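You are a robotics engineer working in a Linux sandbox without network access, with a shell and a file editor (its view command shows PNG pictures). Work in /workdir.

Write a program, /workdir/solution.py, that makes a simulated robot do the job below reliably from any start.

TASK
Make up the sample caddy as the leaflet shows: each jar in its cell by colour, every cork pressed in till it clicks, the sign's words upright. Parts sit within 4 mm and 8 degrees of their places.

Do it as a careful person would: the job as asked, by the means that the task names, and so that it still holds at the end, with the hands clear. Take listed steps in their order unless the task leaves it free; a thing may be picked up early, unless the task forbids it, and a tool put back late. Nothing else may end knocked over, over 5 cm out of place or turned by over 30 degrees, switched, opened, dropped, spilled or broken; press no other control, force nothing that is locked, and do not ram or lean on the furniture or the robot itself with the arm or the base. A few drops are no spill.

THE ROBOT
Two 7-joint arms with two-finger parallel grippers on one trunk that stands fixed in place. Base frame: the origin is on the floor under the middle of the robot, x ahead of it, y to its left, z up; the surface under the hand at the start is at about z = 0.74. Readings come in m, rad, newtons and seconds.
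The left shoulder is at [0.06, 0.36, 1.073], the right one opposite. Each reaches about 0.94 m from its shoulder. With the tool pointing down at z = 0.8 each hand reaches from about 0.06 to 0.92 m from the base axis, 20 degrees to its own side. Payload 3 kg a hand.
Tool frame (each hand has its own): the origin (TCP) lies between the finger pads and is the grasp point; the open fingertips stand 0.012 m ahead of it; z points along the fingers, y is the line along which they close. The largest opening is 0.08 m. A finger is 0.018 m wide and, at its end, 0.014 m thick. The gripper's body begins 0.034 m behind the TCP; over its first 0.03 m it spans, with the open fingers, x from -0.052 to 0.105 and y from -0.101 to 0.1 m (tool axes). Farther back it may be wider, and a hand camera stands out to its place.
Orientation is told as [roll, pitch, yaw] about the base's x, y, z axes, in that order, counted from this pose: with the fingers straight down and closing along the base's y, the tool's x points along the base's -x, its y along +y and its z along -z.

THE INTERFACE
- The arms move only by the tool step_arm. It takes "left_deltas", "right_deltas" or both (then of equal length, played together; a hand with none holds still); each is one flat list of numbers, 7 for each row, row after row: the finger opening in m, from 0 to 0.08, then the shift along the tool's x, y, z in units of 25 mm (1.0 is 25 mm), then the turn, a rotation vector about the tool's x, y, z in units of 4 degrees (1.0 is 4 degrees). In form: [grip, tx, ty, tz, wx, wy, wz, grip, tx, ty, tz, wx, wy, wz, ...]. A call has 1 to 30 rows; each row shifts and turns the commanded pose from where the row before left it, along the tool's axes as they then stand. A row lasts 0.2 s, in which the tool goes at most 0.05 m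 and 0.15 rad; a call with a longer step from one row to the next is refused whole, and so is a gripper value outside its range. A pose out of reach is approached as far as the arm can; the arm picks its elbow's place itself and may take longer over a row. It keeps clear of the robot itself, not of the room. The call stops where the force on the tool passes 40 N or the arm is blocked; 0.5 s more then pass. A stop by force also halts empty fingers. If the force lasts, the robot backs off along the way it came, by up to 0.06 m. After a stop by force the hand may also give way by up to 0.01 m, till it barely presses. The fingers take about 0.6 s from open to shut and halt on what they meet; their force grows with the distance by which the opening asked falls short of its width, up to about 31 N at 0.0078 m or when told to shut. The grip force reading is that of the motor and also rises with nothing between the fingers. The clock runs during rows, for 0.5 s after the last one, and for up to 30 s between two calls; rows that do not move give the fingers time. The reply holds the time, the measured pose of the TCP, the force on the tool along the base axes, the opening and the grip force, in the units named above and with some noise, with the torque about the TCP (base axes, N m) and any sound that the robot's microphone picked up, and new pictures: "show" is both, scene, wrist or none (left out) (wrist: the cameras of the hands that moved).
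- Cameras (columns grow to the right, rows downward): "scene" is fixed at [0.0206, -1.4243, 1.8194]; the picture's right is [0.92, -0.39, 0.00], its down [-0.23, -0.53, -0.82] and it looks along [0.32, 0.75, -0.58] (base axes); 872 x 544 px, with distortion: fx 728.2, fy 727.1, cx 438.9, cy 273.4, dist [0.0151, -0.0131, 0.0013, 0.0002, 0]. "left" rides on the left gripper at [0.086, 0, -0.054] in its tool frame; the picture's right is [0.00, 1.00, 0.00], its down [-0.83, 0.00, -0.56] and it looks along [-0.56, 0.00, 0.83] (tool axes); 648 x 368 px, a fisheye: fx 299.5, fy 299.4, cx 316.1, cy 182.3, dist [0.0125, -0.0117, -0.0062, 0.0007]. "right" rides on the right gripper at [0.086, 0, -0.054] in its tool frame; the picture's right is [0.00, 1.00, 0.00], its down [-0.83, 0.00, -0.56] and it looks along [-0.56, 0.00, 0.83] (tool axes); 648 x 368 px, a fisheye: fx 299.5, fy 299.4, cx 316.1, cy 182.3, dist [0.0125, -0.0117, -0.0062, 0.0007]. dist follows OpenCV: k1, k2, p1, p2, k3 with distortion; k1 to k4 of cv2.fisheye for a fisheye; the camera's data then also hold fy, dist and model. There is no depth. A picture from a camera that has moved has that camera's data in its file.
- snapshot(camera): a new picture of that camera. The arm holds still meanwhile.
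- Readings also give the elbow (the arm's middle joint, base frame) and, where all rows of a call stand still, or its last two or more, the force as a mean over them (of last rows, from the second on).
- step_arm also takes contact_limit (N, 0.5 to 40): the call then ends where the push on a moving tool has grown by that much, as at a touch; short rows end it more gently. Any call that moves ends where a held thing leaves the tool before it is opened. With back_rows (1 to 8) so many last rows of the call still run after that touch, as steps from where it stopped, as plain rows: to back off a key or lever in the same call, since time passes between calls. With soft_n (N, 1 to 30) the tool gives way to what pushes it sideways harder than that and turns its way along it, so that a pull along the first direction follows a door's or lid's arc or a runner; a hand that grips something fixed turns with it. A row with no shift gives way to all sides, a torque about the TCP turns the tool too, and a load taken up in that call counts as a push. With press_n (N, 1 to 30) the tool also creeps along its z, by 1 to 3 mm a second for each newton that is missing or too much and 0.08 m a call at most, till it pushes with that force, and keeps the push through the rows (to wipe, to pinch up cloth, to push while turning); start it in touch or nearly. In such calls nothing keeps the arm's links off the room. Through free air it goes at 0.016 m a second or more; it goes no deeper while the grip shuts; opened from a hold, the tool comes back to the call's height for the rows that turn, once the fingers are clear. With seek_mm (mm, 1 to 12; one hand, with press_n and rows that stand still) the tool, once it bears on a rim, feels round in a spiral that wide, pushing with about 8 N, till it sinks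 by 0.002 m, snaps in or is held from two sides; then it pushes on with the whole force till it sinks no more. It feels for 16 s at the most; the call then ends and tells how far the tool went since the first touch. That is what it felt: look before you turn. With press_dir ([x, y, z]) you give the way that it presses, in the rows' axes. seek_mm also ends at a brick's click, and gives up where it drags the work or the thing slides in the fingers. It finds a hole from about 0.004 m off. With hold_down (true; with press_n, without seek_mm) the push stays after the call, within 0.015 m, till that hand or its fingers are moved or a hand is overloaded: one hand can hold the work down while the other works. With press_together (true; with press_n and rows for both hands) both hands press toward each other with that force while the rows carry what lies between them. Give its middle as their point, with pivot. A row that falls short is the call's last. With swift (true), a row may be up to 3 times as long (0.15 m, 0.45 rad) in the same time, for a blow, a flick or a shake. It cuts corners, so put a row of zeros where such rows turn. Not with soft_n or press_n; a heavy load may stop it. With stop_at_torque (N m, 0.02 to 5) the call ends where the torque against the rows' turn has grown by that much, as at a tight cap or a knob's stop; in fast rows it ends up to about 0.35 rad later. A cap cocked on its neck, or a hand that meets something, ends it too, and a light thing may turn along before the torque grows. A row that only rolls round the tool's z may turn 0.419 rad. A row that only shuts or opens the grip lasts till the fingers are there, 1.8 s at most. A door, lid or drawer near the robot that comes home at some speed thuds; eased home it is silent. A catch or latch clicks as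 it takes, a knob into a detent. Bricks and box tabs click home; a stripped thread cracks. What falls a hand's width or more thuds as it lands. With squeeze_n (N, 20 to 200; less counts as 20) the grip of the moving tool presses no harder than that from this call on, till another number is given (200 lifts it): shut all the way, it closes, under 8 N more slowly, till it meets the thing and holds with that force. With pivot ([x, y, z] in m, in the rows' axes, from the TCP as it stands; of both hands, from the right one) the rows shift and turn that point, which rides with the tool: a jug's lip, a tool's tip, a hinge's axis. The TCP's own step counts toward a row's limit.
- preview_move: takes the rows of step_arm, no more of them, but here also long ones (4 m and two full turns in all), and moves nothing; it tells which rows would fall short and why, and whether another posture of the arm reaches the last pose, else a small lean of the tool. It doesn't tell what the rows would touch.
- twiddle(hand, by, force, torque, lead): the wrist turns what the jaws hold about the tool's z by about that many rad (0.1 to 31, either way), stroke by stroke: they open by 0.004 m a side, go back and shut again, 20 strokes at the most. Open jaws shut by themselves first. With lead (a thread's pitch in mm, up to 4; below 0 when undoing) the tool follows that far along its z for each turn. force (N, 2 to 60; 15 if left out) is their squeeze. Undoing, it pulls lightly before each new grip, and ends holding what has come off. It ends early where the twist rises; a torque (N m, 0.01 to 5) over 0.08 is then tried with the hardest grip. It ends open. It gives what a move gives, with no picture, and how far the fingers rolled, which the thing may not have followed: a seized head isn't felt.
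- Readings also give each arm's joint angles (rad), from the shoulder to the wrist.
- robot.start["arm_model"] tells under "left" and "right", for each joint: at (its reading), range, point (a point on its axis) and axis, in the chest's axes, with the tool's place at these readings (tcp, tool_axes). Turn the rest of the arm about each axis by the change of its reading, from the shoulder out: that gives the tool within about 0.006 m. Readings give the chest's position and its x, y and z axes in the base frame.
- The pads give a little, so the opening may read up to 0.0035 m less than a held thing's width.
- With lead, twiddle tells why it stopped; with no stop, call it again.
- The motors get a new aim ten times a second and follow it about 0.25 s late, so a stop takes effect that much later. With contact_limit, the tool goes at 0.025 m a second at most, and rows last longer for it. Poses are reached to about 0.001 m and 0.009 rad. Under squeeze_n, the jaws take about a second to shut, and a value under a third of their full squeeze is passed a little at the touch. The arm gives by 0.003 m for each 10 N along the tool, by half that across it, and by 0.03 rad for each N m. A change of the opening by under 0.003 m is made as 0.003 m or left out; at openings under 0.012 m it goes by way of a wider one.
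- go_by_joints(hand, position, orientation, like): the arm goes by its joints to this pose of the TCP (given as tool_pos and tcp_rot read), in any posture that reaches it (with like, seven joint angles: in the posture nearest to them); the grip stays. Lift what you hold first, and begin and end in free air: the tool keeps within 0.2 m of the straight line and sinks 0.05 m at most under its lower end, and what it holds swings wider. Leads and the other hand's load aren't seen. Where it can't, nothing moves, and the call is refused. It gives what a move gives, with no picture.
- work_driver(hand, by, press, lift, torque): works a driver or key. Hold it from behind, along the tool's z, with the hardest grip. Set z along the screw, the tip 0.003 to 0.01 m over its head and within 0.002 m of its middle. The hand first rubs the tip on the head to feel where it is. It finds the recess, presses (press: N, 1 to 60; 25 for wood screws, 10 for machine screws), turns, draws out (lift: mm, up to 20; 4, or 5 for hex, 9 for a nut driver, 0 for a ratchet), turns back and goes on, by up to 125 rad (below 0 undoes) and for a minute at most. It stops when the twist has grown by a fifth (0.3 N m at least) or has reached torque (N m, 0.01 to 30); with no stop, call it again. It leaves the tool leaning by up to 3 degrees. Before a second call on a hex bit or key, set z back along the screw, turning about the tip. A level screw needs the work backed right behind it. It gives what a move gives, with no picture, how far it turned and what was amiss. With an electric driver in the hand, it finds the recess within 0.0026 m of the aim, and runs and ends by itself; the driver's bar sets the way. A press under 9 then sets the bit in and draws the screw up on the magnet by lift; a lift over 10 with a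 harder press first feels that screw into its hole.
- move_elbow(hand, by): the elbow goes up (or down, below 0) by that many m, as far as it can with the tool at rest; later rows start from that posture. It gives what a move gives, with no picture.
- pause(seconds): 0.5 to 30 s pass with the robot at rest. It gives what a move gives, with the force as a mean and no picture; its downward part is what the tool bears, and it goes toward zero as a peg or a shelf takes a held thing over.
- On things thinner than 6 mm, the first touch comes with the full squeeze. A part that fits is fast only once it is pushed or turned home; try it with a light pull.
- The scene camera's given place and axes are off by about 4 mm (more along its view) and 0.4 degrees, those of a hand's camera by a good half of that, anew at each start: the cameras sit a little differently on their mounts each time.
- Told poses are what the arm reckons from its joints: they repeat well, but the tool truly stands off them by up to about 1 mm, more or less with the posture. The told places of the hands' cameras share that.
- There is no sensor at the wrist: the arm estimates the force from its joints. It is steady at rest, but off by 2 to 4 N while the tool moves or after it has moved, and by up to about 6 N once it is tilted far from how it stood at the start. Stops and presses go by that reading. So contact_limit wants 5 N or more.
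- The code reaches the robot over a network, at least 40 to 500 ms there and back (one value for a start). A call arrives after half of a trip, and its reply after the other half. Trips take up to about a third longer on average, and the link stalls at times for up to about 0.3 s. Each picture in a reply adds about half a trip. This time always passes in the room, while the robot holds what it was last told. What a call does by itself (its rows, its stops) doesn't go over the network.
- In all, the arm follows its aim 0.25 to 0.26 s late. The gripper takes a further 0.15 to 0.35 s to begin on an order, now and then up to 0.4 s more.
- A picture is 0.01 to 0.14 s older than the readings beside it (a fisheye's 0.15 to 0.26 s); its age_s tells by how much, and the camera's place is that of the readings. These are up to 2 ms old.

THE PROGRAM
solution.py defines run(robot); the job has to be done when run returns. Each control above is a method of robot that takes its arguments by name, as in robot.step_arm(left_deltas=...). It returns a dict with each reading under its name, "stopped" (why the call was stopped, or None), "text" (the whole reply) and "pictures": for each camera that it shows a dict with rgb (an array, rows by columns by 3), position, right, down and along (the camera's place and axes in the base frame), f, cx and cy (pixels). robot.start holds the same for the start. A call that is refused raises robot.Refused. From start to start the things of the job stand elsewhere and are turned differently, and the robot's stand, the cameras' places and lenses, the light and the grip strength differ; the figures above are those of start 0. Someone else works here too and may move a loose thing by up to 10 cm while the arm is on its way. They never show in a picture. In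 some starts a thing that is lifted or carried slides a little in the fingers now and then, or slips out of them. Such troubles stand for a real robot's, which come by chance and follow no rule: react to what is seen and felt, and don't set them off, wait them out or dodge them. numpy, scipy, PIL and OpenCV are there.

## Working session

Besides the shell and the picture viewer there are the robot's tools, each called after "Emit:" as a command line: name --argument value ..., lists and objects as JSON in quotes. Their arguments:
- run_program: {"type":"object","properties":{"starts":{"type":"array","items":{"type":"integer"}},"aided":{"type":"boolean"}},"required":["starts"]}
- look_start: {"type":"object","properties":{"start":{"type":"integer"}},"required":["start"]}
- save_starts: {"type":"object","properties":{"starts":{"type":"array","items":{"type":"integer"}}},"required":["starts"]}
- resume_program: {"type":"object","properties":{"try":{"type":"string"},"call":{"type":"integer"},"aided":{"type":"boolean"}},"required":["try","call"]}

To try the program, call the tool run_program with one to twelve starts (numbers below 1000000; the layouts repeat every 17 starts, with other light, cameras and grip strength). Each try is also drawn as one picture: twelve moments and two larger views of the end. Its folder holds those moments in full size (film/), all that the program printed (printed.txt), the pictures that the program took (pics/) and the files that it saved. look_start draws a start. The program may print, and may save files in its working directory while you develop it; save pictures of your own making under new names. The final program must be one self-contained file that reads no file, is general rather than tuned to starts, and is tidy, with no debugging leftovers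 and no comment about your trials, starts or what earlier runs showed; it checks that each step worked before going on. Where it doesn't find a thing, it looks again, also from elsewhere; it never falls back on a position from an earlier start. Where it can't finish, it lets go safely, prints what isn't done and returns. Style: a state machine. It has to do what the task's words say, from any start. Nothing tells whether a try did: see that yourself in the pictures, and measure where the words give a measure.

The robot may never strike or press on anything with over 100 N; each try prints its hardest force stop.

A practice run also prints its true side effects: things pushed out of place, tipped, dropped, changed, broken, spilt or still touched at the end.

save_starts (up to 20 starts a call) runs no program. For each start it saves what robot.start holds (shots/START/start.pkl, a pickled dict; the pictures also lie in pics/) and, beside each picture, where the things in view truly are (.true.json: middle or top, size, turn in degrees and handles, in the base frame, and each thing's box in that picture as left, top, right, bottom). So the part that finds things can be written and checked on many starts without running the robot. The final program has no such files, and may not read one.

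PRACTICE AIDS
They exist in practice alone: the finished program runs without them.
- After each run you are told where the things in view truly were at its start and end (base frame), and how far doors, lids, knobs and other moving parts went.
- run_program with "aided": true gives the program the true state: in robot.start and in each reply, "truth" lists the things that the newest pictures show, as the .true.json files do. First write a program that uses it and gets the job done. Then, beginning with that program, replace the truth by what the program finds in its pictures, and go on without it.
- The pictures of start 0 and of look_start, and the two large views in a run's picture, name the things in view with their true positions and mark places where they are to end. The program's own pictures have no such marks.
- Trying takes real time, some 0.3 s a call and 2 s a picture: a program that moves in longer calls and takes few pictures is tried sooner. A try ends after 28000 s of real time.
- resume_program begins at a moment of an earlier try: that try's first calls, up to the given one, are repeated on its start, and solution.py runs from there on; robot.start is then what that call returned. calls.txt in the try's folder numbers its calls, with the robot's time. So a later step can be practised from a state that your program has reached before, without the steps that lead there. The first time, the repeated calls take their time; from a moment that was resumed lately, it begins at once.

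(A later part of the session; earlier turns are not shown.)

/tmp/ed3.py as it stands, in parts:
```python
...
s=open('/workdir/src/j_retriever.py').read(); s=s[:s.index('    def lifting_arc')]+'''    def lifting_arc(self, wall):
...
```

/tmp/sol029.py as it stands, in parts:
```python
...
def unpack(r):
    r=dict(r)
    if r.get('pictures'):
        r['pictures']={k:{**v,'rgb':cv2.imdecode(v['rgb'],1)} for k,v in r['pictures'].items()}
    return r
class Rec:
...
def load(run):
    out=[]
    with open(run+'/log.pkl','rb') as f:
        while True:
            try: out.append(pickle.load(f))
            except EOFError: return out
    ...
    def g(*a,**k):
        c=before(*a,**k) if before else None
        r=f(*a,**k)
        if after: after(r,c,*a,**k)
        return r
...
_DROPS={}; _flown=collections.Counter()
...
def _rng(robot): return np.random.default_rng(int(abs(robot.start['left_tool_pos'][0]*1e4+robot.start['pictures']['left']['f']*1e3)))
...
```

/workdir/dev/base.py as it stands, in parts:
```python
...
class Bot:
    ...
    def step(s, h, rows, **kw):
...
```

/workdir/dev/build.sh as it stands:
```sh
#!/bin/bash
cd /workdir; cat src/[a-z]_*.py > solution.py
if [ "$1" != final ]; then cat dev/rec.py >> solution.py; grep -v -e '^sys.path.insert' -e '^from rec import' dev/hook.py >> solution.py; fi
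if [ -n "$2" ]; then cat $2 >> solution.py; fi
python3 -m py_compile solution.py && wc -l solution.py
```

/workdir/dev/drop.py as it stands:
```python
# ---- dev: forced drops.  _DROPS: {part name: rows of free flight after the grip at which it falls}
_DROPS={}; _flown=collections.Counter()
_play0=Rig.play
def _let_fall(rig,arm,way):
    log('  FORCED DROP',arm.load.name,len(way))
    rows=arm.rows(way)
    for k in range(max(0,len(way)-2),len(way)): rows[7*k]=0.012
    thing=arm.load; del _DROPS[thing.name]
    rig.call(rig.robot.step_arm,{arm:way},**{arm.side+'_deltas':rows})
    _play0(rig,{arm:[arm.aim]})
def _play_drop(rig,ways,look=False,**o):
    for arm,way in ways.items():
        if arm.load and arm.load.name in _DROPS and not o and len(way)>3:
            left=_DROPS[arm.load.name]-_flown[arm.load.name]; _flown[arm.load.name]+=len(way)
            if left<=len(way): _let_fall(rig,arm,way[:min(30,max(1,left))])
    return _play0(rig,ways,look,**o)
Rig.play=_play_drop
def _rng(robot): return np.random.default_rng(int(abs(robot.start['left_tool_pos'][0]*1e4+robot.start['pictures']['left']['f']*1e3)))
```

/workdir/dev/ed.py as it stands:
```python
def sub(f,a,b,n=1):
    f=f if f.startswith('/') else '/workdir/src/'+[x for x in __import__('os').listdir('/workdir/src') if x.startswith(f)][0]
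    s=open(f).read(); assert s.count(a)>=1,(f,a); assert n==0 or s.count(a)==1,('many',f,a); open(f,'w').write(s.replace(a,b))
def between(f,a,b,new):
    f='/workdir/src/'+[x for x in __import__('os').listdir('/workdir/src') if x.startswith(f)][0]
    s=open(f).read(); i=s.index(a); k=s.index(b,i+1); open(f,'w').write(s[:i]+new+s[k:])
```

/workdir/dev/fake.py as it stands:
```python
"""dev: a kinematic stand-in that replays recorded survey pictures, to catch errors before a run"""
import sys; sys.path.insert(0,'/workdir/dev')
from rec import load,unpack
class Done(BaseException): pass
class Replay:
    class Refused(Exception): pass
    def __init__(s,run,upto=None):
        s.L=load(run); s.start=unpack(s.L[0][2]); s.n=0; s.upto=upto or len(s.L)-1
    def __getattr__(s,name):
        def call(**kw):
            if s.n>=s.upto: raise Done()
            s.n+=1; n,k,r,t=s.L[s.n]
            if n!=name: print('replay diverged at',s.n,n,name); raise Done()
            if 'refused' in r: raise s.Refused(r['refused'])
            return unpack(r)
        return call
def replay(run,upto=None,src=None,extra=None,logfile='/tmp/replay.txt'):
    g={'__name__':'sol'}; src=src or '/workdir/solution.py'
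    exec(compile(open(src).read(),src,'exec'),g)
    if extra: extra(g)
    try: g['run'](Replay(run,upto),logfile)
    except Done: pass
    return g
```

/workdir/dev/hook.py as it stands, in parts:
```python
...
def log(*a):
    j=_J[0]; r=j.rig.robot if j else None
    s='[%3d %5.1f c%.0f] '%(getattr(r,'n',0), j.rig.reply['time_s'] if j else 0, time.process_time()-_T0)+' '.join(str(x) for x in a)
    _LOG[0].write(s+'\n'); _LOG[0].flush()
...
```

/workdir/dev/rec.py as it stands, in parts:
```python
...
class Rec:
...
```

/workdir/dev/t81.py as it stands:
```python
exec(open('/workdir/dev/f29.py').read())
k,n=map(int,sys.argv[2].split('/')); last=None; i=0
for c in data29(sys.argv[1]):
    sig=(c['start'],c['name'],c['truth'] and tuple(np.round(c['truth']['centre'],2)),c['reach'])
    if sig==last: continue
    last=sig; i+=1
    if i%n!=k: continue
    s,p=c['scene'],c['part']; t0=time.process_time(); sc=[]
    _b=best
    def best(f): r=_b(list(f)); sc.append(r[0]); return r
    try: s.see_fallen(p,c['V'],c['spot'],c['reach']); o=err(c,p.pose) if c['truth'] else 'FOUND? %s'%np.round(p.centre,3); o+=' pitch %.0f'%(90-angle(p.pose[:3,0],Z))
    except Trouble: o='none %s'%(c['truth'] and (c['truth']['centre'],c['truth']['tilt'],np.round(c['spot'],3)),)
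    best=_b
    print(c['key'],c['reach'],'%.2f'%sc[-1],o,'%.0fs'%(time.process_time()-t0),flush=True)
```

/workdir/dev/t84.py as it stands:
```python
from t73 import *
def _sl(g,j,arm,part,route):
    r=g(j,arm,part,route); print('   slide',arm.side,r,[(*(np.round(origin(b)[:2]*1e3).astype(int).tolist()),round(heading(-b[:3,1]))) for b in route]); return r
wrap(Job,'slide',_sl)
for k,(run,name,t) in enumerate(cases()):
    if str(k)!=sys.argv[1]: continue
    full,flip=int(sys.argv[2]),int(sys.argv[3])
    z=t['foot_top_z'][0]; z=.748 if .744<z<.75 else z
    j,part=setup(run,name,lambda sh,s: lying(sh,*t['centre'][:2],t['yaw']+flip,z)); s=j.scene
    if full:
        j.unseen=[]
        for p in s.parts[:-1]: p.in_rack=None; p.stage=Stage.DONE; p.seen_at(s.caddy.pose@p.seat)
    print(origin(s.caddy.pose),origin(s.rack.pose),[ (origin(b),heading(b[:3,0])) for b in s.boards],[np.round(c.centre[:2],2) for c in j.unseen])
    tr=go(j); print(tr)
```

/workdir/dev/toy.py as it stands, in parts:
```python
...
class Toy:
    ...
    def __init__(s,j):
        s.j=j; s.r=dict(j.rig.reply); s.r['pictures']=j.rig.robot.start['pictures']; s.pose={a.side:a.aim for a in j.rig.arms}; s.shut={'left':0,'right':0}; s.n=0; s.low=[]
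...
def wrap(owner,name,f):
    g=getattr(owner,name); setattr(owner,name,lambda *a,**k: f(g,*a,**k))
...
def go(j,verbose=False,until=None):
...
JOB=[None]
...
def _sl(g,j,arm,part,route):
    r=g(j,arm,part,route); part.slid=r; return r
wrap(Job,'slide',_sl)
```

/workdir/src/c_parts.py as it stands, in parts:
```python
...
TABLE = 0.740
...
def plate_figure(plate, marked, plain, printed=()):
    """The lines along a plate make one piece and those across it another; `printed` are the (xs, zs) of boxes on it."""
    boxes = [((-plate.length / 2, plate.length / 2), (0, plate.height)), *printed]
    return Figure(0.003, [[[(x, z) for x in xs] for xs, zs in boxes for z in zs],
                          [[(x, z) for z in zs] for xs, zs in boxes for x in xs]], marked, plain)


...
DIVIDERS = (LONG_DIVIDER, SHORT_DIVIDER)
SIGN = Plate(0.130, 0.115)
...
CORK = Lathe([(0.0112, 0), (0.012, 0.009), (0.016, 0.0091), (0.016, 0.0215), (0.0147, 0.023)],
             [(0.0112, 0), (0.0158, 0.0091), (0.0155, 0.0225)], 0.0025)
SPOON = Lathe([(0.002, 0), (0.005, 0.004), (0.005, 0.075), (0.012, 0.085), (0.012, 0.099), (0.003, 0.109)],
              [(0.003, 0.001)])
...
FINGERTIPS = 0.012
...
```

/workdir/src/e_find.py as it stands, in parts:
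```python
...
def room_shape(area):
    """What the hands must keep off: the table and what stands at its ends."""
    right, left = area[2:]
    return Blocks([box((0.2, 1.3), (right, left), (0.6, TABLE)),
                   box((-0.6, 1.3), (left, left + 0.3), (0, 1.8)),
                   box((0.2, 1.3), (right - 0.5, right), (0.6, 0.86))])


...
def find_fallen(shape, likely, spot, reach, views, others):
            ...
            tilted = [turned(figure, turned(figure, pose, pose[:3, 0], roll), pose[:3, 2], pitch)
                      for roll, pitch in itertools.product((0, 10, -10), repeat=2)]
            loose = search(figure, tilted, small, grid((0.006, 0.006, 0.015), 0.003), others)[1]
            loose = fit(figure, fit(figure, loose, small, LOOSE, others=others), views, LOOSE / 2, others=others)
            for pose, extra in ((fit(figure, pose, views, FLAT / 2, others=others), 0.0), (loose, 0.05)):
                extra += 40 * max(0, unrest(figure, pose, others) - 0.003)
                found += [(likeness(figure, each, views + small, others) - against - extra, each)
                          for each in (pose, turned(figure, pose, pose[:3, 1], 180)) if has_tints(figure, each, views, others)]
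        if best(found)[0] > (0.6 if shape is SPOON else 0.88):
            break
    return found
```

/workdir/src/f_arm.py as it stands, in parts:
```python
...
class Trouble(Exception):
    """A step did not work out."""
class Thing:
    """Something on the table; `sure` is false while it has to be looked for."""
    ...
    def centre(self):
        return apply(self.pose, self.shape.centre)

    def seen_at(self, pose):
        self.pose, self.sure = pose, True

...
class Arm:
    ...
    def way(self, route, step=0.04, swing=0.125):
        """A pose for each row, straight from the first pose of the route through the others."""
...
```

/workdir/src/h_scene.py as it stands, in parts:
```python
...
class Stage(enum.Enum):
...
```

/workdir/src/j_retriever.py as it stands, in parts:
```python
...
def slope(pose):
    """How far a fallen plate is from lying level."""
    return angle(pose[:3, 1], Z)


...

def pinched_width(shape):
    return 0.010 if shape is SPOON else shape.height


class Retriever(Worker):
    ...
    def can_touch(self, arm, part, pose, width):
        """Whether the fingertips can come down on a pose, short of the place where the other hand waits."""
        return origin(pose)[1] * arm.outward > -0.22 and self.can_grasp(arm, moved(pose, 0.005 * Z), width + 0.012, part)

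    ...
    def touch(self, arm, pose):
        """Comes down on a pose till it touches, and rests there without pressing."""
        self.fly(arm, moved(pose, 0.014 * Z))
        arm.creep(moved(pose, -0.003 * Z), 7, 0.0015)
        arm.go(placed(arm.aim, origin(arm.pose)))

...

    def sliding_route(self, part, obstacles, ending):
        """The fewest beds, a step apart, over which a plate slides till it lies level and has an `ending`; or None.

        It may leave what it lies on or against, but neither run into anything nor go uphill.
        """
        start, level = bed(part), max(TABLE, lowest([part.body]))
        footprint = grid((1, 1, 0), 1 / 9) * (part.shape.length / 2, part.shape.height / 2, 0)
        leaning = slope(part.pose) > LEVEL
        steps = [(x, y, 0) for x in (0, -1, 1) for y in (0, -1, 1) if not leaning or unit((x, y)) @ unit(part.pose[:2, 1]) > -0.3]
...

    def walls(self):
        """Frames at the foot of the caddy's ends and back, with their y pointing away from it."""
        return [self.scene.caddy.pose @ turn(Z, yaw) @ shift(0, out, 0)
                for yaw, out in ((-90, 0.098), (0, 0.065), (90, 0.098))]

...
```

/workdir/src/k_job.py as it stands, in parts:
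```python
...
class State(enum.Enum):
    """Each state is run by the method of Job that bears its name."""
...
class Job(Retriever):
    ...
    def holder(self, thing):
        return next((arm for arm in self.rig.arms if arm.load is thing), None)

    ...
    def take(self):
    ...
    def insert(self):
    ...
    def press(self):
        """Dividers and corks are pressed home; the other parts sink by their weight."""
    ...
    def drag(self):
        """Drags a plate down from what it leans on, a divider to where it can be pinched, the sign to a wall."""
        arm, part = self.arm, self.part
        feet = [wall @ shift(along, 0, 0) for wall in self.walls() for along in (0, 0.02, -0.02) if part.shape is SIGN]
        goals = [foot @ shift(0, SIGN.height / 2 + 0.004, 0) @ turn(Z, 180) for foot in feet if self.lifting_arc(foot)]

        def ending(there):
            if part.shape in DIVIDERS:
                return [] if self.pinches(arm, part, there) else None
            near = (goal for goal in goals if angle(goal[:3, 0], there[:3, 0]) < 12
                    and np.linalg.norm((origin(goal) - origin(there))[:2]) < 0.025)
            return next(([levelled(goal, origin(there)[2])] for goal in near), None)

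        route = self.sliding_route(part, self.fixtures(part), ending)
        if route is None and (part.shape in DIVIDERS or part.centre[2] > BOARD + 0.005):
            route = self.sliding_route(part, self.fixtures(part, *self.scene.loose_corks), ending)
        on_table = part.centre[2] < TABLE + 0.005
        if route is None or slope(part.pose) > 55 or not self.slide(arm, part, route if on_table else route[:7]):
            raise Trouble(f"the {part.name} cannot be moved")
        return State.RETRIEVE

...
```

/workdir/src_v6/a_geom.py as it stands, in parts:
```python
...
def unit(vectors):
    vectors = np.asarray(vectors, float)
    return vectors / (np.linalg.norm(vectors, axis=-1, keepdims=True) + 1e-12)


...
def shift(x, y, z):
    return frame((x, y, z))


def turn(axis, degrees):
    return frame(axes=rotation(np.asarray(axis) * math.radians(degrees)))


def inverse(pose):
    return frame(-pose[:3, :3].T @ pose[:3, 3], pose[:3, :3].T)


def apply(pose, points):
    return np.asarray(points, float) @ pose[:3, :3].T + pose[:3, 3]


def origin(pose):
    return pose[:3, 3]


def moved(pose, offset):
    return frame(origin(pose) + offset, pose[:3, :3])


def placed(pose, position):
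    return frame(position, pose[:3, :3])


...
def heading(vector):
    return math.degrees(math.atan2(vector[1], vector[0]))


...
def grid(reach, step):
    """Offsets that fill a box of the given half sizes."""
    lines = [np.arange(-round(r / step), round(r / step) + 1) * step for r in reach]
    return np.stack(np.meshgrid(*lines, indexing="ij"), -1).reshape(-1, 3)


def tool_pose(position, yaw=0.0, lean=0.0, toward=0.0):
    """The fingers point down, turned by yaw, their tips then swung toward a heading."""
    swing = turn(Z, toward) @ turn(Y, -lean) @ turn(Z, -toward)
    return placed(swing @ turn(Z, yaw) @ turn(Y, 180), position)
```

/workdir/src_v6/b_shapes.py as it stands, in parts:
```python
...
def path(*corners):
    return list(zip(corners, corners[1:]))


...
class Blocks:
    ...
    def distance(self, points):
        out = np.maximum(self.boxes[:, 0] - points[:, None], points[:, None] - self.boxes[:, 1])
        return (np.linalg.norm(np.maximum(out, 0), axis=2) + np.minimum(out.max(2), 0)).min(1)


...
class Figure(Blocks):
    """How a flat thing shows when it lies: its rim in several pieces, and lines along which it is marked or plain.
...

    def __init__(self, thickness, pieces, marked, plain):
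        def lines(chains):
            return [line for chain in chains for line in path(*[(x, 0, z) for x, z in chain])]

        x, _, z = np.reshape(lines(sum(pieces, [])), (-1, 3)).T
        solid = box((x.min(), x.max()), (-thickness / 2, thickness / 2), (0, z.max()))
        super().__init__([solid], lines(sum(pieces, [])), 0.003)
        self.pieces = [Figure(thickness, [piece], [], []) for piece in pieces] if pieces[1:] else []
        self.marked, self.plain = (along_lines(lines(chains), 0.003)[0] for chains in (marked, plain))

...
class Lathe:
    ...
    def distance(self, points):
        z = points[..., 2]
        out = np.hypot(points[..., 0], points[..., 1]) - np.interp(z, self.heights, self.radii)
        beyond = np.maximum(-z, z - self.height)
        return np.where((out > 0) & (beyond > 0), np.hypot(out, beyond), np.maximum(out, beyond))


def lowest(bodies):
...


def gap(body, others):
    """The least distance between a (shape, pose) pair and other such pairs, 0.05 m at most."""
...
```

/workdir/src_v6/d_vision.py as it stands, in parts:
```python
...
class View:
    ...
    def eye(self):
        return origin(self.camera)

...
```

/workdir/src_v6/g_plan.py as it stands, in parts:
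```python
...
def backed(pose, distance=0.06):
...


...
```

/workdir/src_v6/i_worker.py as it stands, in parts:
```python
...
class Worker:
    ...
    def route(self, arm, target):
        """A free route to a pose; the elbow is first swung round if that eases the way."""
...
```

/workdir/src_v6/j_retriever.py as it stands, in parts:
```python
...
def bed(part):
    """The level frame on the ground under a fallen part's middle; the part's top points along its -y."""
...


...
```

```bash
cd /workdir; python3 - <<'E'
import sys; sys.path.insert(0,'dev')
from ed import *
between('j_','    def sliding_route(self','    def walls(','''    def sliding_route(self, arm, part, obstacles, ending):
        """The fewest beds, a step apart, over which a plate can be dragged to a place that has an `ending`; or None.

        It may leave what it lies on, but not run into anything. One that leans just has to come down, not uphill.
        """
        start, level, leaning = bed(part), max(TABLE, lowest([part.body])), slope(part.pose) > LEVEL
        footprint = grid((1, 1, 0), 1 / 9) * (part.shape.length / 2, part.shape.height / 2, 0)
        steps = [(x, y, 0) for x in (0, -1, 1) for y in (0, -1, 1)]
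        if leaning:
            steps = [step for step in steps if unit(step[:2]) @ unit(part.pose[:2, 1]) > -0.3]
        else:
            steps += [(0, 0, -1), (0, 0, 1)]
        grips = dragging_grips(part)

        def bed_at(place):
            return moved(start @ turn(Z, 22.5 * place[2]), 0.02 * np.array([*place[:2], 0]))

        @functools.cache
        def overlaps(place):
            points = apply(bed_at(place), footprint) * (1, 1, 0)
            points = np.vstack([points + (height + 0.007) * Z for height in (level, TABLE)])
            return np.array([(shape.distance(apply(inverse(pose), points)) < 0.003).reshape(2, -1).sum(1)
                             for shape, pose in obstacles])

        @functools.cache
        def holds(place, choice):
            return self.can_touch(arm, part, bed_at(place) @ grips[choice], 0.04)

        def passable(here, there):
            return (origin(bed_at(there))[0] > 0.33 and (overlaps(there) <= overlaps(here)).all()
                    and any(holds(here, choice) and holds(there, choice) for choice in range(len(grips))))

        trails, reached = collections.deque([[(0, 0, 0)]]), {(0, 0, 0)}
        while trails and len(reached) < 5000:
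            trail = trails.popleft()
            here = trail[-1]
            rest = (None if overlaps(here)[:, 0].any() else []) if leaning else ending(bed_at(here))
            if rest is not None and len(trail + rest) > 1:
                return [bed_at(place) for place in trail] + rest
            for x, y, spin in steps:
                there = here[0] + x, here[1] + y, (here[2] + spin) % 16
                if there not in reached and passable(here, there):
                    reached.add(there)
                    trails.append(trail + [there])
        return None

    def slide(self, arm, part, route):
        """Drags a plate under the fingertips as far along a route of beds as one grip lasts."""
        ways = ([there @ grip for there in route] for grip in dragging_grips(part))
        tools = max((list(itertools.takewhile(lambda tool: self.can_touch(arm, part, tool, 0.04), way)) for way in ways), key=len)
        if len(tools) < 2:
            raise Trouble(f"the hand has no room to drag the {part.name}")
        arm.opening = 0.052
        self.touch(arm, tools[0])
        lying, lift = inverse(arm.aim) @ part.pose, origin(arm.aim) - origin(tools[0])
        arm.press(6, [arm.aim] * 4 + [moved(pose, lift) for pose in arm.way(tools, 0.007, 0.05)])
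        part.pose = arm.pose @ lying
        arm.aim = placed(arm.aim, origin(arm.pose))
        arm.go(moved(arm.aim, 0.05 * Z))

''')
sub('j_','''def pinched_width''','''def dragging_grips(part):
    """The tool's poses over a plate's bed that have both fingertips on the plate."""
    yaws = (90, -90, 0, 180) if part.shape is SIGN and slope(part.pose) < LEVEL else (90, -90)
    return [backed(tool_pose((0, 0, 0.003 + 0.00015 * abs(lean)), yaw) @ turn(Y, lean), FINGERTIPS)
            for lean in (0, 20, -20) for yaw in yaws]


def pinched_width''')
sub('k_','sliding_route(part, ','sliding_route(arm, part, ',0)
sub('k_','''        on_table = part.centre[2] < TABLE + 0.005
        if route is None or slope(part.pose) > 55 or not self.slide(arm, part, route if on_table else route[:7]):
            raise Trouble(f"the {part.name} cannot be moved")
''','''        if route is None or slope(part.pose) > 55:
            raise Trouble(f"the {part.name} cannot be moved")
        self.slide(arm, part, route if part.centre[2] < TABLE + 0.005 else route[:7])
''')
sub('/workdir/dev/toy.py','part.slid=r; return r','part.slid=1')
E
cd dev; time python3 t84.py 6 0 0; time python3 t84.py 28 0 0; time python3 t84.py 26 1 0; cat /tmp/o81.txt
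```

```text
[0.39887315 0.09793308 0.74      ] [ 0.83284647 -0.17451577  0.748     ] [(array([0.83446856, 0.40703479, 0.748     ]), -90.04886072879644)] [array([ 0.39, -0.05]), array([ 0.48, -0.06]), array([ 0.47, -0.37]), array([ 0.68, -0.37]), array([ 0.56, -0.1 ]), array([ 0.54, -0.31])]
   slide left None [(389, 385, -150), (389, 365, -150), (389, 345, -150), (389, 325, -150), (409, 305, -150), (409, 305, -172), (409, 305, 165), (409, 305, 143), (409, 305, 120), (409, 285, 120), (409, 285, 98), (409, 265, 98), (419, 257, 90)]
   slide left None [(409, 305, 165), (409, 305, 143), (409, 305, 120), (409, 285, 120), (409, 285, 98), (409, 265, 98), (419, 257, 90)]
['find_fallen', 'retrieve', 'tip_up', 'drag', 'retrieve', 'tip_up', 'drag', 'retrieve', 'tip_up', 'retrieve', 'insert', 'press', 'check']
[0.39978091 0.10768831 0.74      ] [ 0.83273527 -0.12494253  0.748     ] [(array([0.83470705, 0.45668225, 0.748     ]), -90.26206948547053)] [array([0.56, 0.02]), array([ 0.43, -0.04]), array([ 0.56, -0.37]), array([ 0.78, -0.39]), array([ 0.72, -0.23]), array([ 0.66, -0.25])]
['find_fallen', 'retrieve', 'tip_up', 'drag', '!the sign cannot be moved', 'recover', 'retrieve', 'tip_up', 'drag', '!the sign cannot be moved', 'recover', 'retrieve', 'tip_up', 'drag', '!the sign cannot be moved']
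[0.40216697 0.02257904 0.74      ] [ 0.83553108 -0.17374704  0.748     ] [(array([0.88617884, 0.40655709, 0.748     ]), -89.5956980577565)] []
   slide right None [(609, -97, -180), (589, -97, -180), (569, -97, -180), (549, -117, -180), (529, -137, -180), (509, -157, -180), (489, -157, -180)]
   slide right None [(489, -157, 180), (469, -157, 180), (449, -157, 180), (429, -177, 180), (429, -177, -158), (429, -177, -135), (429, -177, -113)]
   slide right None [(429, -177, -113), (409, -157, -113), (409, -157, -90), (402, -137, -90)]
['find_fallen', 'retrieve', 'tip_up', 'drag', 'retrieve', 'tip_up', 'drag', 'retrieve', 'tip_up', 'drag', 'retrieve', 'tip_up', 'retrieve', 'insert', 'press', 'check']
140:364 sign 0.1 0.69 d [  2.2  -1.2   0.5] tilt  90/ 90 yaw -0.8 top>   2 pitch 0 236s
real	0m32.590s
user	0m32.439s
sys	0m0.048s

real	1m52.225s
user	1m51.500s
sys	0m0.044s

real	1m1.622s
user	1m1.138s
sys	0m0.060s
```

```bash
cd /workdir; pkill -f t81.py; python3 - <<'E'
import sys; sys.path.insert(0,'dev')
from ed import *
sub('e_','(0.6 if shape is SPOON else 0.88)','(0.88 if shape in DIVIDERS else 0.6)')
sub('b_','''        super().__init__([solid], lines(sum(pieces, [])), 0.003)''','''        super().__init__([solid], lines(sum(pieces, [])), max(0.003, z.max() * np.ptp(x) / 3))''')
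sub('b_','''max(0.003, z.max() * np.ptp(x) / 3))''','''step)''')
sub('b_','''    def __init__(self, thickness, pieces, marked, plain):''','''    def __init__(self, thickness, pieces, marked, plain, step=0.003):''')
sub('b_','''[Figure(thickness, [piece], [], []) for''','''[Figure(thickness, [piece], [], [], step) for''')
sub('c_','''for xs, zs in boxes for x in xs]], marked, plain)''','''for xs, zs in boxes for x in xs]], marked, plain, 0.004)''')
E
(python3 dev/t81.py '145|14[0349].*sign' 0/2 > /tmp/o81.txt 2>&1 &) ; timeout 500 python3 dev/t81.py '145|14[0349].*sign' 1/2; cat /tmp/o81.txt
```

```text
140:364 sign 0.1 0.69 d [  2.2  -1.4   0.5] tilt  90/ 90 yaw -0.4 top>   3 pitch 0 32s
140:373 sign 0.033 0.87 d [  1.6  -0.4   2.1] tilt  90/ 90 yaw  0.3 top>   0 pitch 0 12s
140:386 sign 0.1 0.61 d [  2.4  -1.0   0.5] tilt  90/ 90 yaw  0.3 top>  -1 pitch 0 26s
143:414 sign 0.033 0.94 d [  1.9  -1.5   0.5] tilt  90/ 90 yaw -0.6 top>   2 pitch 0 14s
144:52 sign 0.033 0.90 d [  1.6  -0.5   0.5] tilt  90/ 90 yaw -0.2 top>   5 pitch 0 10s
144:66 sign 0.033 0.91 d [  1.2   0.4   1.1] tilt  90/ 90 yaw -0.3 top>   5 pitch -0 7s
144:80 sign 0.033 0.92 d [  1.5  -0.2   1.1] tilt  90/ 90 yaw -0.3 top>   5 pitch -0 8s
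144:97 sign 0.033 0.92 d [  1.2  -0.1   0.9] tilt  90/ 90 yaw -0.3 top>   5 pitch -0 8s
144:111 sign 0.033 0.90 d [  1.5   0.3   0.5] tilt  89/ 90 yaw -0.3 top>   5 pitch -0 8s
144:129 sign 0.033 0.99 d [  1.7  -0.3  -0.1] tilt  89/ 90 yaw -0.3 top>  89 pitch -0 10s
145:55 long  0.1 0.96 d [  1.2   0.7   1.8] tilt  90/ 90 yaw  0.4 top> 178 pitch 12 79s
149:380 sign 0.1 0.83 d [ -0.2  -0.8   0.5] tilt  90/ 90 yaw -0.6 top>-157 pitch 0 24s
149:389 sign 0.033 1.03 d [  0.7  -1.9   0.8] tilt  89/ 90 yaw -0.3 top>-156 pitch 0 9s
140:366 sign 0.033 0.85 d [  1.8  -0.9   0.5] tilt  90/ 90 yaw -0.5 top>   3 pitch 0 12s
140:383 sign 0.033 0.27 none ([0.519, 0.019, 0.741], 90, array([0.462, 0.021, 0.797])) 20s
143:412 sign 0.1 0.72 d [  2.1  -1.6   0.5] tilt  90/ 90 yaw -0.7 top>   2 pitch 0 25s
144:50 sign 0.1 0.66 d [  2.2  -1.0   0.5] tilt  90/ 90 yaw -0.1 top>   5 pitch 0 24s
144:59 sign 0.033 0.94 d [  1.1  -0.3   1.4] tilt  90/ 90 yaw -0.3 top>   5 pitch -0 11s
144:73 sign 0.033 0.95 d [  1.3  -0.4   1.5] tilt  90/ 90 yaw -0.4 top>   5 pitch -0 10s
144:90 sign 0.033 0.93 d [  1.6  -0.7   1.3] tilt  90/ 90 yaw -0.4 top>   5 pitch -0 10s
144:104 sign 0.033 0.94 d [  1.8  -0.4   0.9] tilt  89/ 90 yaw -0.2 top>   5 pitch -0 11s
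144:121 sign 0.033 0.93 d [  1.9  -0.0   0.3] tilt  89/ 90 yaw -0.2 top>   5 pitch -0 11s
144:139 sign 0.033 0.77 d [  1.9   2.3   0.3] tilt   5/  4 yaw -1.8 top> -91 pitch 0 3s
145:57 long  0.033 1.05 d [  1.2   0.4   1.7] tilt  91/ 90 yaw  0.4 top> 179 pitch 12 5s
149:382 sign 0.033 0.99 d [ -0.1  -0.8   2.3] tilt  91/ 90 yaw -0.3 top>-156 pitch -0 8s
149:401 sign 0.033 0.89 d [  0.2  -1.6   0.5] tilt  90/ 90 yaw -0.7 top> 172 pitch 0 12s
```

```bash
cd /workdir/dev; cat > t87.py <<'E'
from toy import *
import re
def _sl(g,j,arm,part,route):
    print('   slide',arm.side,[(*(np.round(origin(b)[:2]*1e3).astype(int).tolist()),round(heading(-b[:3,1]))) for b in route],flush=True); return g(j,arm,part,route)
wrap(Job,'slide',_sl)
def P_of(shape,c,top,tilt,pitch=0): return shift(*c)@turn(Z,top+90)@turn(Y,pitch)@turn(X,tilt)@shift(0,0,-shape.height/2)
CASES=[(149,401,(.426,.194,.7415),172,90,0),(147,43,(.513,-.011,.767),180,66,0),(142,441,None,180,63,0),(144,179,(.488,.019,.769),89,90,32),(144,179,(.488,.019,.769),89,90,-32),
 (145,57,(.386,.029,.773),179,90,12),(145,57,(.386,.029,.773),179,90,-12),(146,66,(.488,-.021,.772),110,77,29),(146,66,(.488,-.021,.772),110,77,-29),(150,87,(.538,-.019,.749),90,104,0),(151,71,(.774,-.173,.7615),180,90,0),(144,52,(.536,.062,.7415),5,90,0)]
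for k,(st,n,c,top,tilt,pitch) in enumerate(CASES):
    if sys.argv[1:] and str(k) not in sys.argv[1:]: continue
    d=pickle.load(open('/workdir/data/f29_%d.pkl'%st,'rb')); C=next(x for x in d['cases'] if x['n']==n)
    class R: start=unpack(d['start'])
    j=Job(R); JOB[0]=j; s=j.scene; j.rig.reply=C['reply']; j.rig.reply['time_s']=0
    for a,p in zip(j.rig.arms,C['aims']): a.aim=p
    s.area=C['area']; s.room=[(room_shape(s.area),np.eye(4))]; s.caddy.seen_at(C['caddy']); s.rack.seen_at(C['rack']); s.boards=C['boards']; j.rack_trail=[origin(C['rack'])]
    if C['leaflet'] is not None: s.leaflet.seen_at(C['leaflet'])
    for p in s.parts:
        p.pose,p.sure,stg,ir=C['parts'][p.name]; p.stage=Stage[stg]; p.in_rack=p.rack_seat if ir else None
    s.loose_corks=[Thing('cork',CORK,p) for p in C['corks']]; j.unseen=[]; s.overview=d['spots']; j.rig.robot=Toy(j)
    for a,(nm,h) in zip(j.rig.arms,C['loads']):
        if nm: a.take(next(p for p in s.parts if p.name==nm),h); j.rig.robot.shut[a.side]=a.width
    part=next(p for p in s.parts if p.name==C['name'])
    if c is None: c=[t for t in C['truth'] if 'sign' in t['name']][-1]['centre']
    part.seen_at(P_of(part.shape,c,top,tilt,pitch)); j.given_up|=set(s.parts)-{part}
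    if gap(part.body,[s.caddy.body])<-.004: print(k,'wrong way round'); continue
    t0=time.process_time(); tr=go(j); print(k,st,part.name,'OK' if part.stage is Stage.DONE else 'FAIL','%.0fs'%(time.process_time()-t0),' '.join(x for x in tr if x not in ('retrieve','find_fallen','recover','press','check'))[:250],flush=True)
E
(timeout 550 python3 t87.py 0 1 2 11 > /tmp/a.txt 2>&1 &); timeout 550 python3 t87.py 3 4 5 6 7 8 9 10; sleep 30; cat /tmp/a.txt
```

```text
3 wrong way round
4 144 first short divider OK 1s lay_out insert
5 wrong way round
6 145 long divider OK 1s lay_out insert
7 wrong way round
   slide right [(487, -21, 104), (507, -21, 104), (527, -21, 104)]
8 146 first short divider OK 2s lay_out drag lay_out insert
   slide right [(538, -19, 90), (558, 1, 90)]
9 150 second short divider OK 2s lay_out drag lay_out insert
10 151 long divider OK 1s lay_out insert
   slide left [(426, 194, 172), (426, 214, 172), (426, 214, 150), (426, 214, 127), (426, 214, 104), (426, 214, 82), (426, 194, 82), (406, 185, 90)]
   slide left [(426, 214, 104), (426, 214, 82), (426, 194, 82), (406, 185, 90)]
0 149 sign OK 11s tip_up drag tip_up drag tip_up insert
   slide right [(513, -11, 180), (533, -11, 180)]
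   slide right [(533, -11, 180), (553, -11, 180), (573, -11, 180), (573, -11, 157), (573, -11, 135), (573, -11, 112), (573, -11, 90), (573, -11, 67), (573, -11, 45), (573, -11, 22), (553, -11, 22), (553, -11, 0), (533, -11, 0), (527, 2, 0)]
1 147 sign OK 22s tip_up drag tip_up drag tip_up insert
   slide left [(501, 66, 180), (521, 66, 180), (541, 66, 180)]
```

```bash
cd /workdir; cat /tmp/a.txt | tail -4; cat > dev/x7.py <<'E'
# ---- dev: random forced drops in the real state machine, short
def run(robot):
    _LOG[0]=open('log.txt','w'); g=_rng(robot)
    j=Job(Rec(robot,None)); _J[0]=j; s=j.scene
    j.given_up|=set(s.corks)|set(s.jars.values())|{s.spoon}
    k=int(g.integers(3)); _DROPS[s.dividers[k].name]=int(g.integers(3,14))
    if g.random()<.7: _DROPS['sign']=int(g.integers(4,15))
    else: j.given_up-={s.spoon}; _DROPS['spoon']=int(g.integers(3,14))
    j.given_up|=set(s.dividers[k+1:])
    ch=Job.choose
    def choose(j):
        if j.holder(s.sign) and all(p.stage is Stage.DONE or p in j.given_up for p in s.parts[:-1]): return State.END
        if j.rig.robot.n>_CAP: return State.END
        return ch(j)
    Job.choose=choose
    log('PLAN',_DROPS); print(_DROPS)
    try: j.run()
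    except Exception:
        log(traceback.format_exc()); print('EXC',traceback.format_exc().splitlines()[-1][:200])
    log('END'); print([p.name for p in s.parts if p.stage is Stage.DONE],'sign held',bool(j.holder(s.sign)))
_CAP=200
E
cat dev/rec.py dev/hook.py
```

```text
   slide right [(533, -11, 180), (553, -11, 180), (573, -11, 180), (573, -11, 157), (573, -11, 135), (573, -11, 112), (573, -11, 90), (573, -11, 67), (573, -11, 45), (573, -11, 22), (553, -11, 22), (553, -11, 0), (533, -11, 0), (527, 2, 0)]
1 147 sign OK 22s tip_up drag tip_up drag tip_up insert
   slide left [(501, 66, 180), (521, 66, 180), (541, 66, 180)]
   slide left [(541, 66, -180), (561, 66, -180), (561, 66, 158), (561, 66, 135), (561, 66, 113), (561, 66, 90), (561, 66, 68), (561, 66, 45), (561, 66, 23), (561, 66, 0), (541, 46, 0), (527, 39, 0)]
"""dev only: records replies so that a run can be replayed offline"""
import pickle, time, cv2, numpy as np
def pack(r):
    r=dict(r)
    if r.get('pictures'):
        r['pictures']={k:{**v,'rgb':cv2.imencode('.png',np.asarray(v['rgb']),[cv2.IMWRITE_PNG_COMPRESSION,1])[1]} for k,v in r['pictures'].items()}
    return r
def unpack(r):
    r=dict(r)
    if r.get('pictures'):
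        r['pictures']={k:{**v,'rgb':cv2.imdecode(v['rgb'],1)} for k,v in r['pictures'].items()}
    return r
class Rec:
    def __init__(s,robot,resume=None):
        s._old=[]; start=robot.start
        if resume:
            s._old=[l for l in load(resume[0]) if 'refused' not in l[2]][:resume[1]+1]; start=unpack(s._old[0][2])
        s._r=robot; s.start=start; s.Refused=robot.Refused; s._f=open('log.pkl','wb'); s.n=0; s.last=start; s.diverged=[]
        pickle.dump(('start',{},pack(start),time.time()),s._f); s._f.flush()
    def __getattr__(s,name):
        f=getattr(s._r,name)
        def call(**kw):
            if s.n+1<len(s._old):
                s.n+=1; l=s._old[s.n]; pickle.dump(l,s._f); s._old[s.n]=None
                for k,v in kw.items():
                    if k.endswith('deltas') and (len(v)!=len(l[1].get(k,[])) or np.abs(np.subtract(v,l[1][k])).max()>.02): s.diverged.append(s.n); print('diverged',s.n) if len(s.diverged)<3 else 0
                s.last=unpack(l[2]); return s.last
            try: r=f(**kw)
            except s.Refused as e:
                pickle.dump((name,kw,{'refused':str(e)},time.time()),s._f); s._f.flush(); raise
            s.n+=1; s.last=r
            pickle.dump((name,kw,pack(r),time.time()),s._f); s._f.flush()
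            return r
        return call
def load(run):
    out=[]
    with open(run+'/log.pkl','rb') as f:
        while True:
            try: out.append(pickle.load(f))
            except EOFError: return out
# ---- dev hook (appended to the program while developing)
import sys, os, time, traceback
sys.path.insert(0,'/workdir/dev')
from rec import Rec
_RESUME=None; _LOG=[None]; _T0=time.process_time(); _J=[None]
def log(*a):
    j=_J[0]; r=j.rig.robot if j else None
    s='[%3d %5.1f c%.0f] '%(getattr(r,'n',0), j.rig.reply['time_s'] if j else 0, time.process_time()-_T0)+' '.join(str(x) for x in a)
    _LOG[0].write(s+'\n'); _LOG[0].flush()
def _f(v,n=1): return '['+' '.join('%.*f'%(n,x) for x in np.ravel(v))+']'
def _p(P): return 'None' if P is None else _f(origin(P)*1000)+' tilt %.1f yaw %.1f'%(angle(P[:3,2],Z),heading(P[:,0]))
def _true(thing):
    j=_J[0]; key={'caddy':'caddy','jar':'jar','cork':'cork','spoon':'spoon','sign':'sign','divider':'divider'}
    k=[v for kk,v in key.items() if kk in thing.name.split(' of ')[0]]
    tr=[t for t in j.rig.reply.get('truth',[]) if k and k[0] in t['name']]
    if not tr: return ''
    t=min(tr,key=lambda t:np.linalg.norm(thing.centre-t['centre'])); d=(thing.centre-t['centre'])*1000
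    return ' | vs truth %s tilt %s yaw %s'%(_f(d),t['tilt'],t['yaw']) if np.linalg.norm(d)<40 else ''
def _now():
    j=_J[0]; p=j.part
    if p is None or p.shape in (JAR,CORK) or p.in_rack is not None or p.stage is not Stage.LOOSE: return ''
    tr=[t for t in j.rig.reply.get('truth',[]) if p.name.split()[-1] in t['name']]
    if not tr: return ''
    t=min(tr,key=lambda t:np.linalg.norm(p.centre-t['centre'])); return ' | true %s tilt %s yaw %s'%(_f(np.array(t['centre'])*1000,0),t['tilt'],t['yaw'])
def _wrap(owner,name,after=None,before=None):
    f=getattr(owner,name) if not isinstance(owner,dict) else owner[name]
    def g(*a,**k):
        c=before(*a,**k) if before else None
        r=f(*a,**k)
        if after: after(r,c,*a,**k)
        return r
    if isinstance(owner,dict): owner[name]=g
    else: setattr(owner,name,g)
def _play(r,c,rig,ways,look=False,**o):
    t=rig.reply; ex=[l for l in t['text'].split('\n') if not l.startswith(('time_s','left_','right_','chest','left joints','right joints','pictures','stops so far'))]
    for arm,w in ways.items():
        log('  play',arm.side[0],len(w),'L' if look else '',{k:v for k,v in o.items() if k!='press_dir'} or '',_f(origin(arm.pose)*1000),'err',_f((origin(arm.pose)-origin(arm.aim))*1000),_f(np.degrees(rotation_vector(arm.pose[:3,:3]@arm.aim[:3,:3].T)),2),'w %.1f'%(arm.width*1000),'F',t[arm.side+'_ft_force'],'j3 %.1f'%arm.joints[2],_true(arm.load) if arm.load else _now())
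    ex=[l[:110].replace('the force on the tool changed by as much as was asked;','TOUCH').split(' the commanded pose')[0] for l in ex if l]
    if ex: log('    TEXT',ex)
_wrap(Rig,'play',_play)
_wrap(globals(),'settle',lambda r,c,shape,pose,*a,**k: None if isinstance(shape,Figure) else log('    settle %.2f'%r[0],_p(r[1]),'moved',_f((origin(r[1])-origin(pose))*1000)))
_wrap(globals(),'find_round',lambda r,c,*a,**k: log('    round %.2f'%r[0],_p(r[1])))
_wrap(globals(),'fit_mount',lambda r,c,*a,**k: log('    mount',_f(origin(r[0])*1000,2),_f(np.degrees(rotation_vector(r[0][:3,:3])),2),_p(r[1])))
_wrap(globals(),'find_corks',lambda r,c,*a,**k: [log('    cork %.2f'%s,_p(P)) for s,P in r])
def _sl(r,c,j,arm,views,*a,**k):
    d=inverse(c); h=inverse(arm.pose)@r; t=Thing(arm.load.name,arm.load.shape,r); log('  see_load',len(views),t.name,'score %.2f'%match(*t.body,views,others=j.near(arm.load))[0],'slid',_f((apply(h,t.shape.centre)-apply(c,t.shape.centre))*1000),_f(np.degrees(rotation_vector((h@d)[:3,:3]))),_true(t),'| was',_true(arm.load)[11:])
_wrap(Scene,'see_load',_sl,lambda j,arm,*a,**k: arm.hold)
_wrap(Scene,'see_round',lambda r,c,j,t,*a,**k: log('  see_round',t.name,r,_p(t.pose),_true(t)))
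_wrap(Job,'cramped_grip',lambda r,c,j,arm,t: log('  cramped',r and ('lean %.0f>%.0f st %.3f open %.0f ends %d'%(angle((t.pose@r[0])[:3,2],-Z),heading((t.pose@r[0])[:3,2]),arm.stretch(t.pose@r[0]),r[1]*1000,by_its_ends(r[0])))))
_wrap(Job,'way_for_rack',lambda r,c,j,*a: log('  way_for_rack',r and _f((r[-1]-origin(j.scene.rack.pose))*1000)))
_wrap(Scene,'see_caddy',lambda r,c,j,*a,**k: log('  see_caddy',_true(j.caddy)))
_wrap(Arm,'swivel_to',lambda r,c,a,s: log('  swivel',a.side,'%.2f -> %.2f got %.2f'%(c,s,a.joints[2]),_f((origin(a.pose)-origin(a.aim))*1000)),lambda a,s:a.joints[2])
_wrap(Scene,'see_fallen',lambda r,c,j,t,*a,**k: log('  see_fallen',t.name,'centre',_f(t.centre*1000),'lean %.0f x-heading %.0f top-heading %.0f'%(angle(t.pose[:3,2],Z),heading(t.pose[:3,0]),heading(t.pose[:3,2])),_true(t)))
_wrap(globals(),'find_fallen',lambda r,c,shape,*a,**k: [log('    fallen %.2f'%s,_f(apply(P,shape.centre)*1000),'lean %.0f x %.0f'%(angle(P[:3,2],Z),heading(P[:3,0]))) for s,P in sorted(r,key=lambda e:-e[0])[:3]])
for _n in ('scoop','carry','slide','take_standing','pinch','take_fallen','top_grip'):
    _wrap(Job,_n,lambda r,c,*a,_n=_n,**k: log('  <',_n,r if _n!='top_grip' else r and r[1]))
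for _n in ('tamp','pass_sign','sink','watch','start_in_slot','square_up','set_down','slide_rack'):
    if hasattr(Job,_n): _wrap(Job,_n,lambda r,c,*a,_n=_n,**k: log('  <',_n,r if _n=='tamp' else ''),lambda *a,_n=_n,**k: log('  >',_n))
for _s in State:
    _n=_s.name.lower()
    if hasattr(Job,_n) and _n!='choose': _wrap(Job,_n,None,lambda j,_n=_n: log('==',_n,j.part.name if j.part else ''))
Job.TIME_LIMIT=1700
_ti=Trouble.__init__
def _tinit(s,*a): log('TROUBLE',*a); _ti(s,*a)
Trouble.__init__=_tinit
def run(robot,logfile='log.txt'):
    _LOG[0]=open(logfile,'w')
    j=Job(Rec(robot,_RESUME) if logfile=='log.txt' else robot); _J[0]=j
    try: j.run()
    except Exception:
        log(traceback.format_exc()); print('EXC',traceback.format_exc().splitlines()[-1][:200])
    log('END')
```

```bash
cd /workdir; tail -3 /tmp/a.txt; pgrep -f t87; cat dev/drop.py dev/x7.py > /tmp/x.py; bash dev/build.sh dev /tmp/x.py; cp solution.py /tmp/sol030.py
```

```text
1 147 sign OK 22s tip_up drag tip_up drag tip_up insert
   slide left [(501, 66, 180), (521, 66, 180), (541, 66, 180)]
   slide left [(541, 66, -180), (561, 66, -180), (561, 66, 158), (561, 66, 135), (561, 66, 113), (561, 66, 90), (561, 66, 68), (561, 66, 45), (561, 66, 23), (561, 66, 0), (541, 46, 0), (527, 39, 0)]
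13899
13902
2795 solution.py
```

```bash
cd /workdir/dev; pkill -f t87.py; sed -i 's/tr=go(j); print(k,st/tr=go(j,len(sys.argv)==2); print(k,st/' t87.py; timeout 150 python3 -u -X faulthandler -c "
import faulthandler,sys; faulthandler.dump_traceback_later(140); sys.argv=['x','2']; exec(open('t87.py').read())" 2>&1 | tail -40
```

```text
CHOOSE None None None
RETRIEVE sign [0.501 0.066 0.768] -90
TIP_UP sign [0.501 0.066 0.768] -90
DRAG sign [0.501 0.066 0.768] -90
   slide left [(501, 66, 180), (521, 66, 180), (541, 66, 180)]
RETRIEVE sign [0.541 0.066 0.768] -90
TIP_UP sign [0.541 0.066 0.741] -90
DRAG sign [0.541 0.066 0.741] -90
   slide left [(541, 66, -180), (561, 66, -180), (561, 66, 158), (561, 66, 135), (561, 66, 113), (561, 66, 90), (561, 66, 68), (561, 66, 45), (561, 66, 23), (561, 66, 0), (541, 46, 0), (527, 39, 0)]
RETRIEVE sign [0.561 0.066 0.741] -157
TIP_UP sign [0.561 0.066 0.741] -157
DRAG sign [0.561 0.066 0.741] -157
   slide left [(561, 66, 113), (561, 66, 90), (561, 66, 68), (561, 66, 45), (561, 66, 23), (561, 66, 0), (541, 46, 0), (527, 39, 0)]
RETRIEVE sign [0.527 0.039 0.742] 90
TIP_UP sign [0.527 0.039 0.741] 90
RETRIEVE sign [0.463 0.039 0.797] -90
CHOOSE sign [0.463 0.039 0.832] -90
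INSERT sign [0.463 0.039 0.832] -90
PRESS sign [0.457 0.036 0.81 ] -90
CHECK sign [0.457 0.036 0.81 ] -90
CHOOSE sign [0.457 0.035 0.812] -90
2 142 sign OK 29s tip_up drag tip_up drag tip_up drag tip_up insert
```

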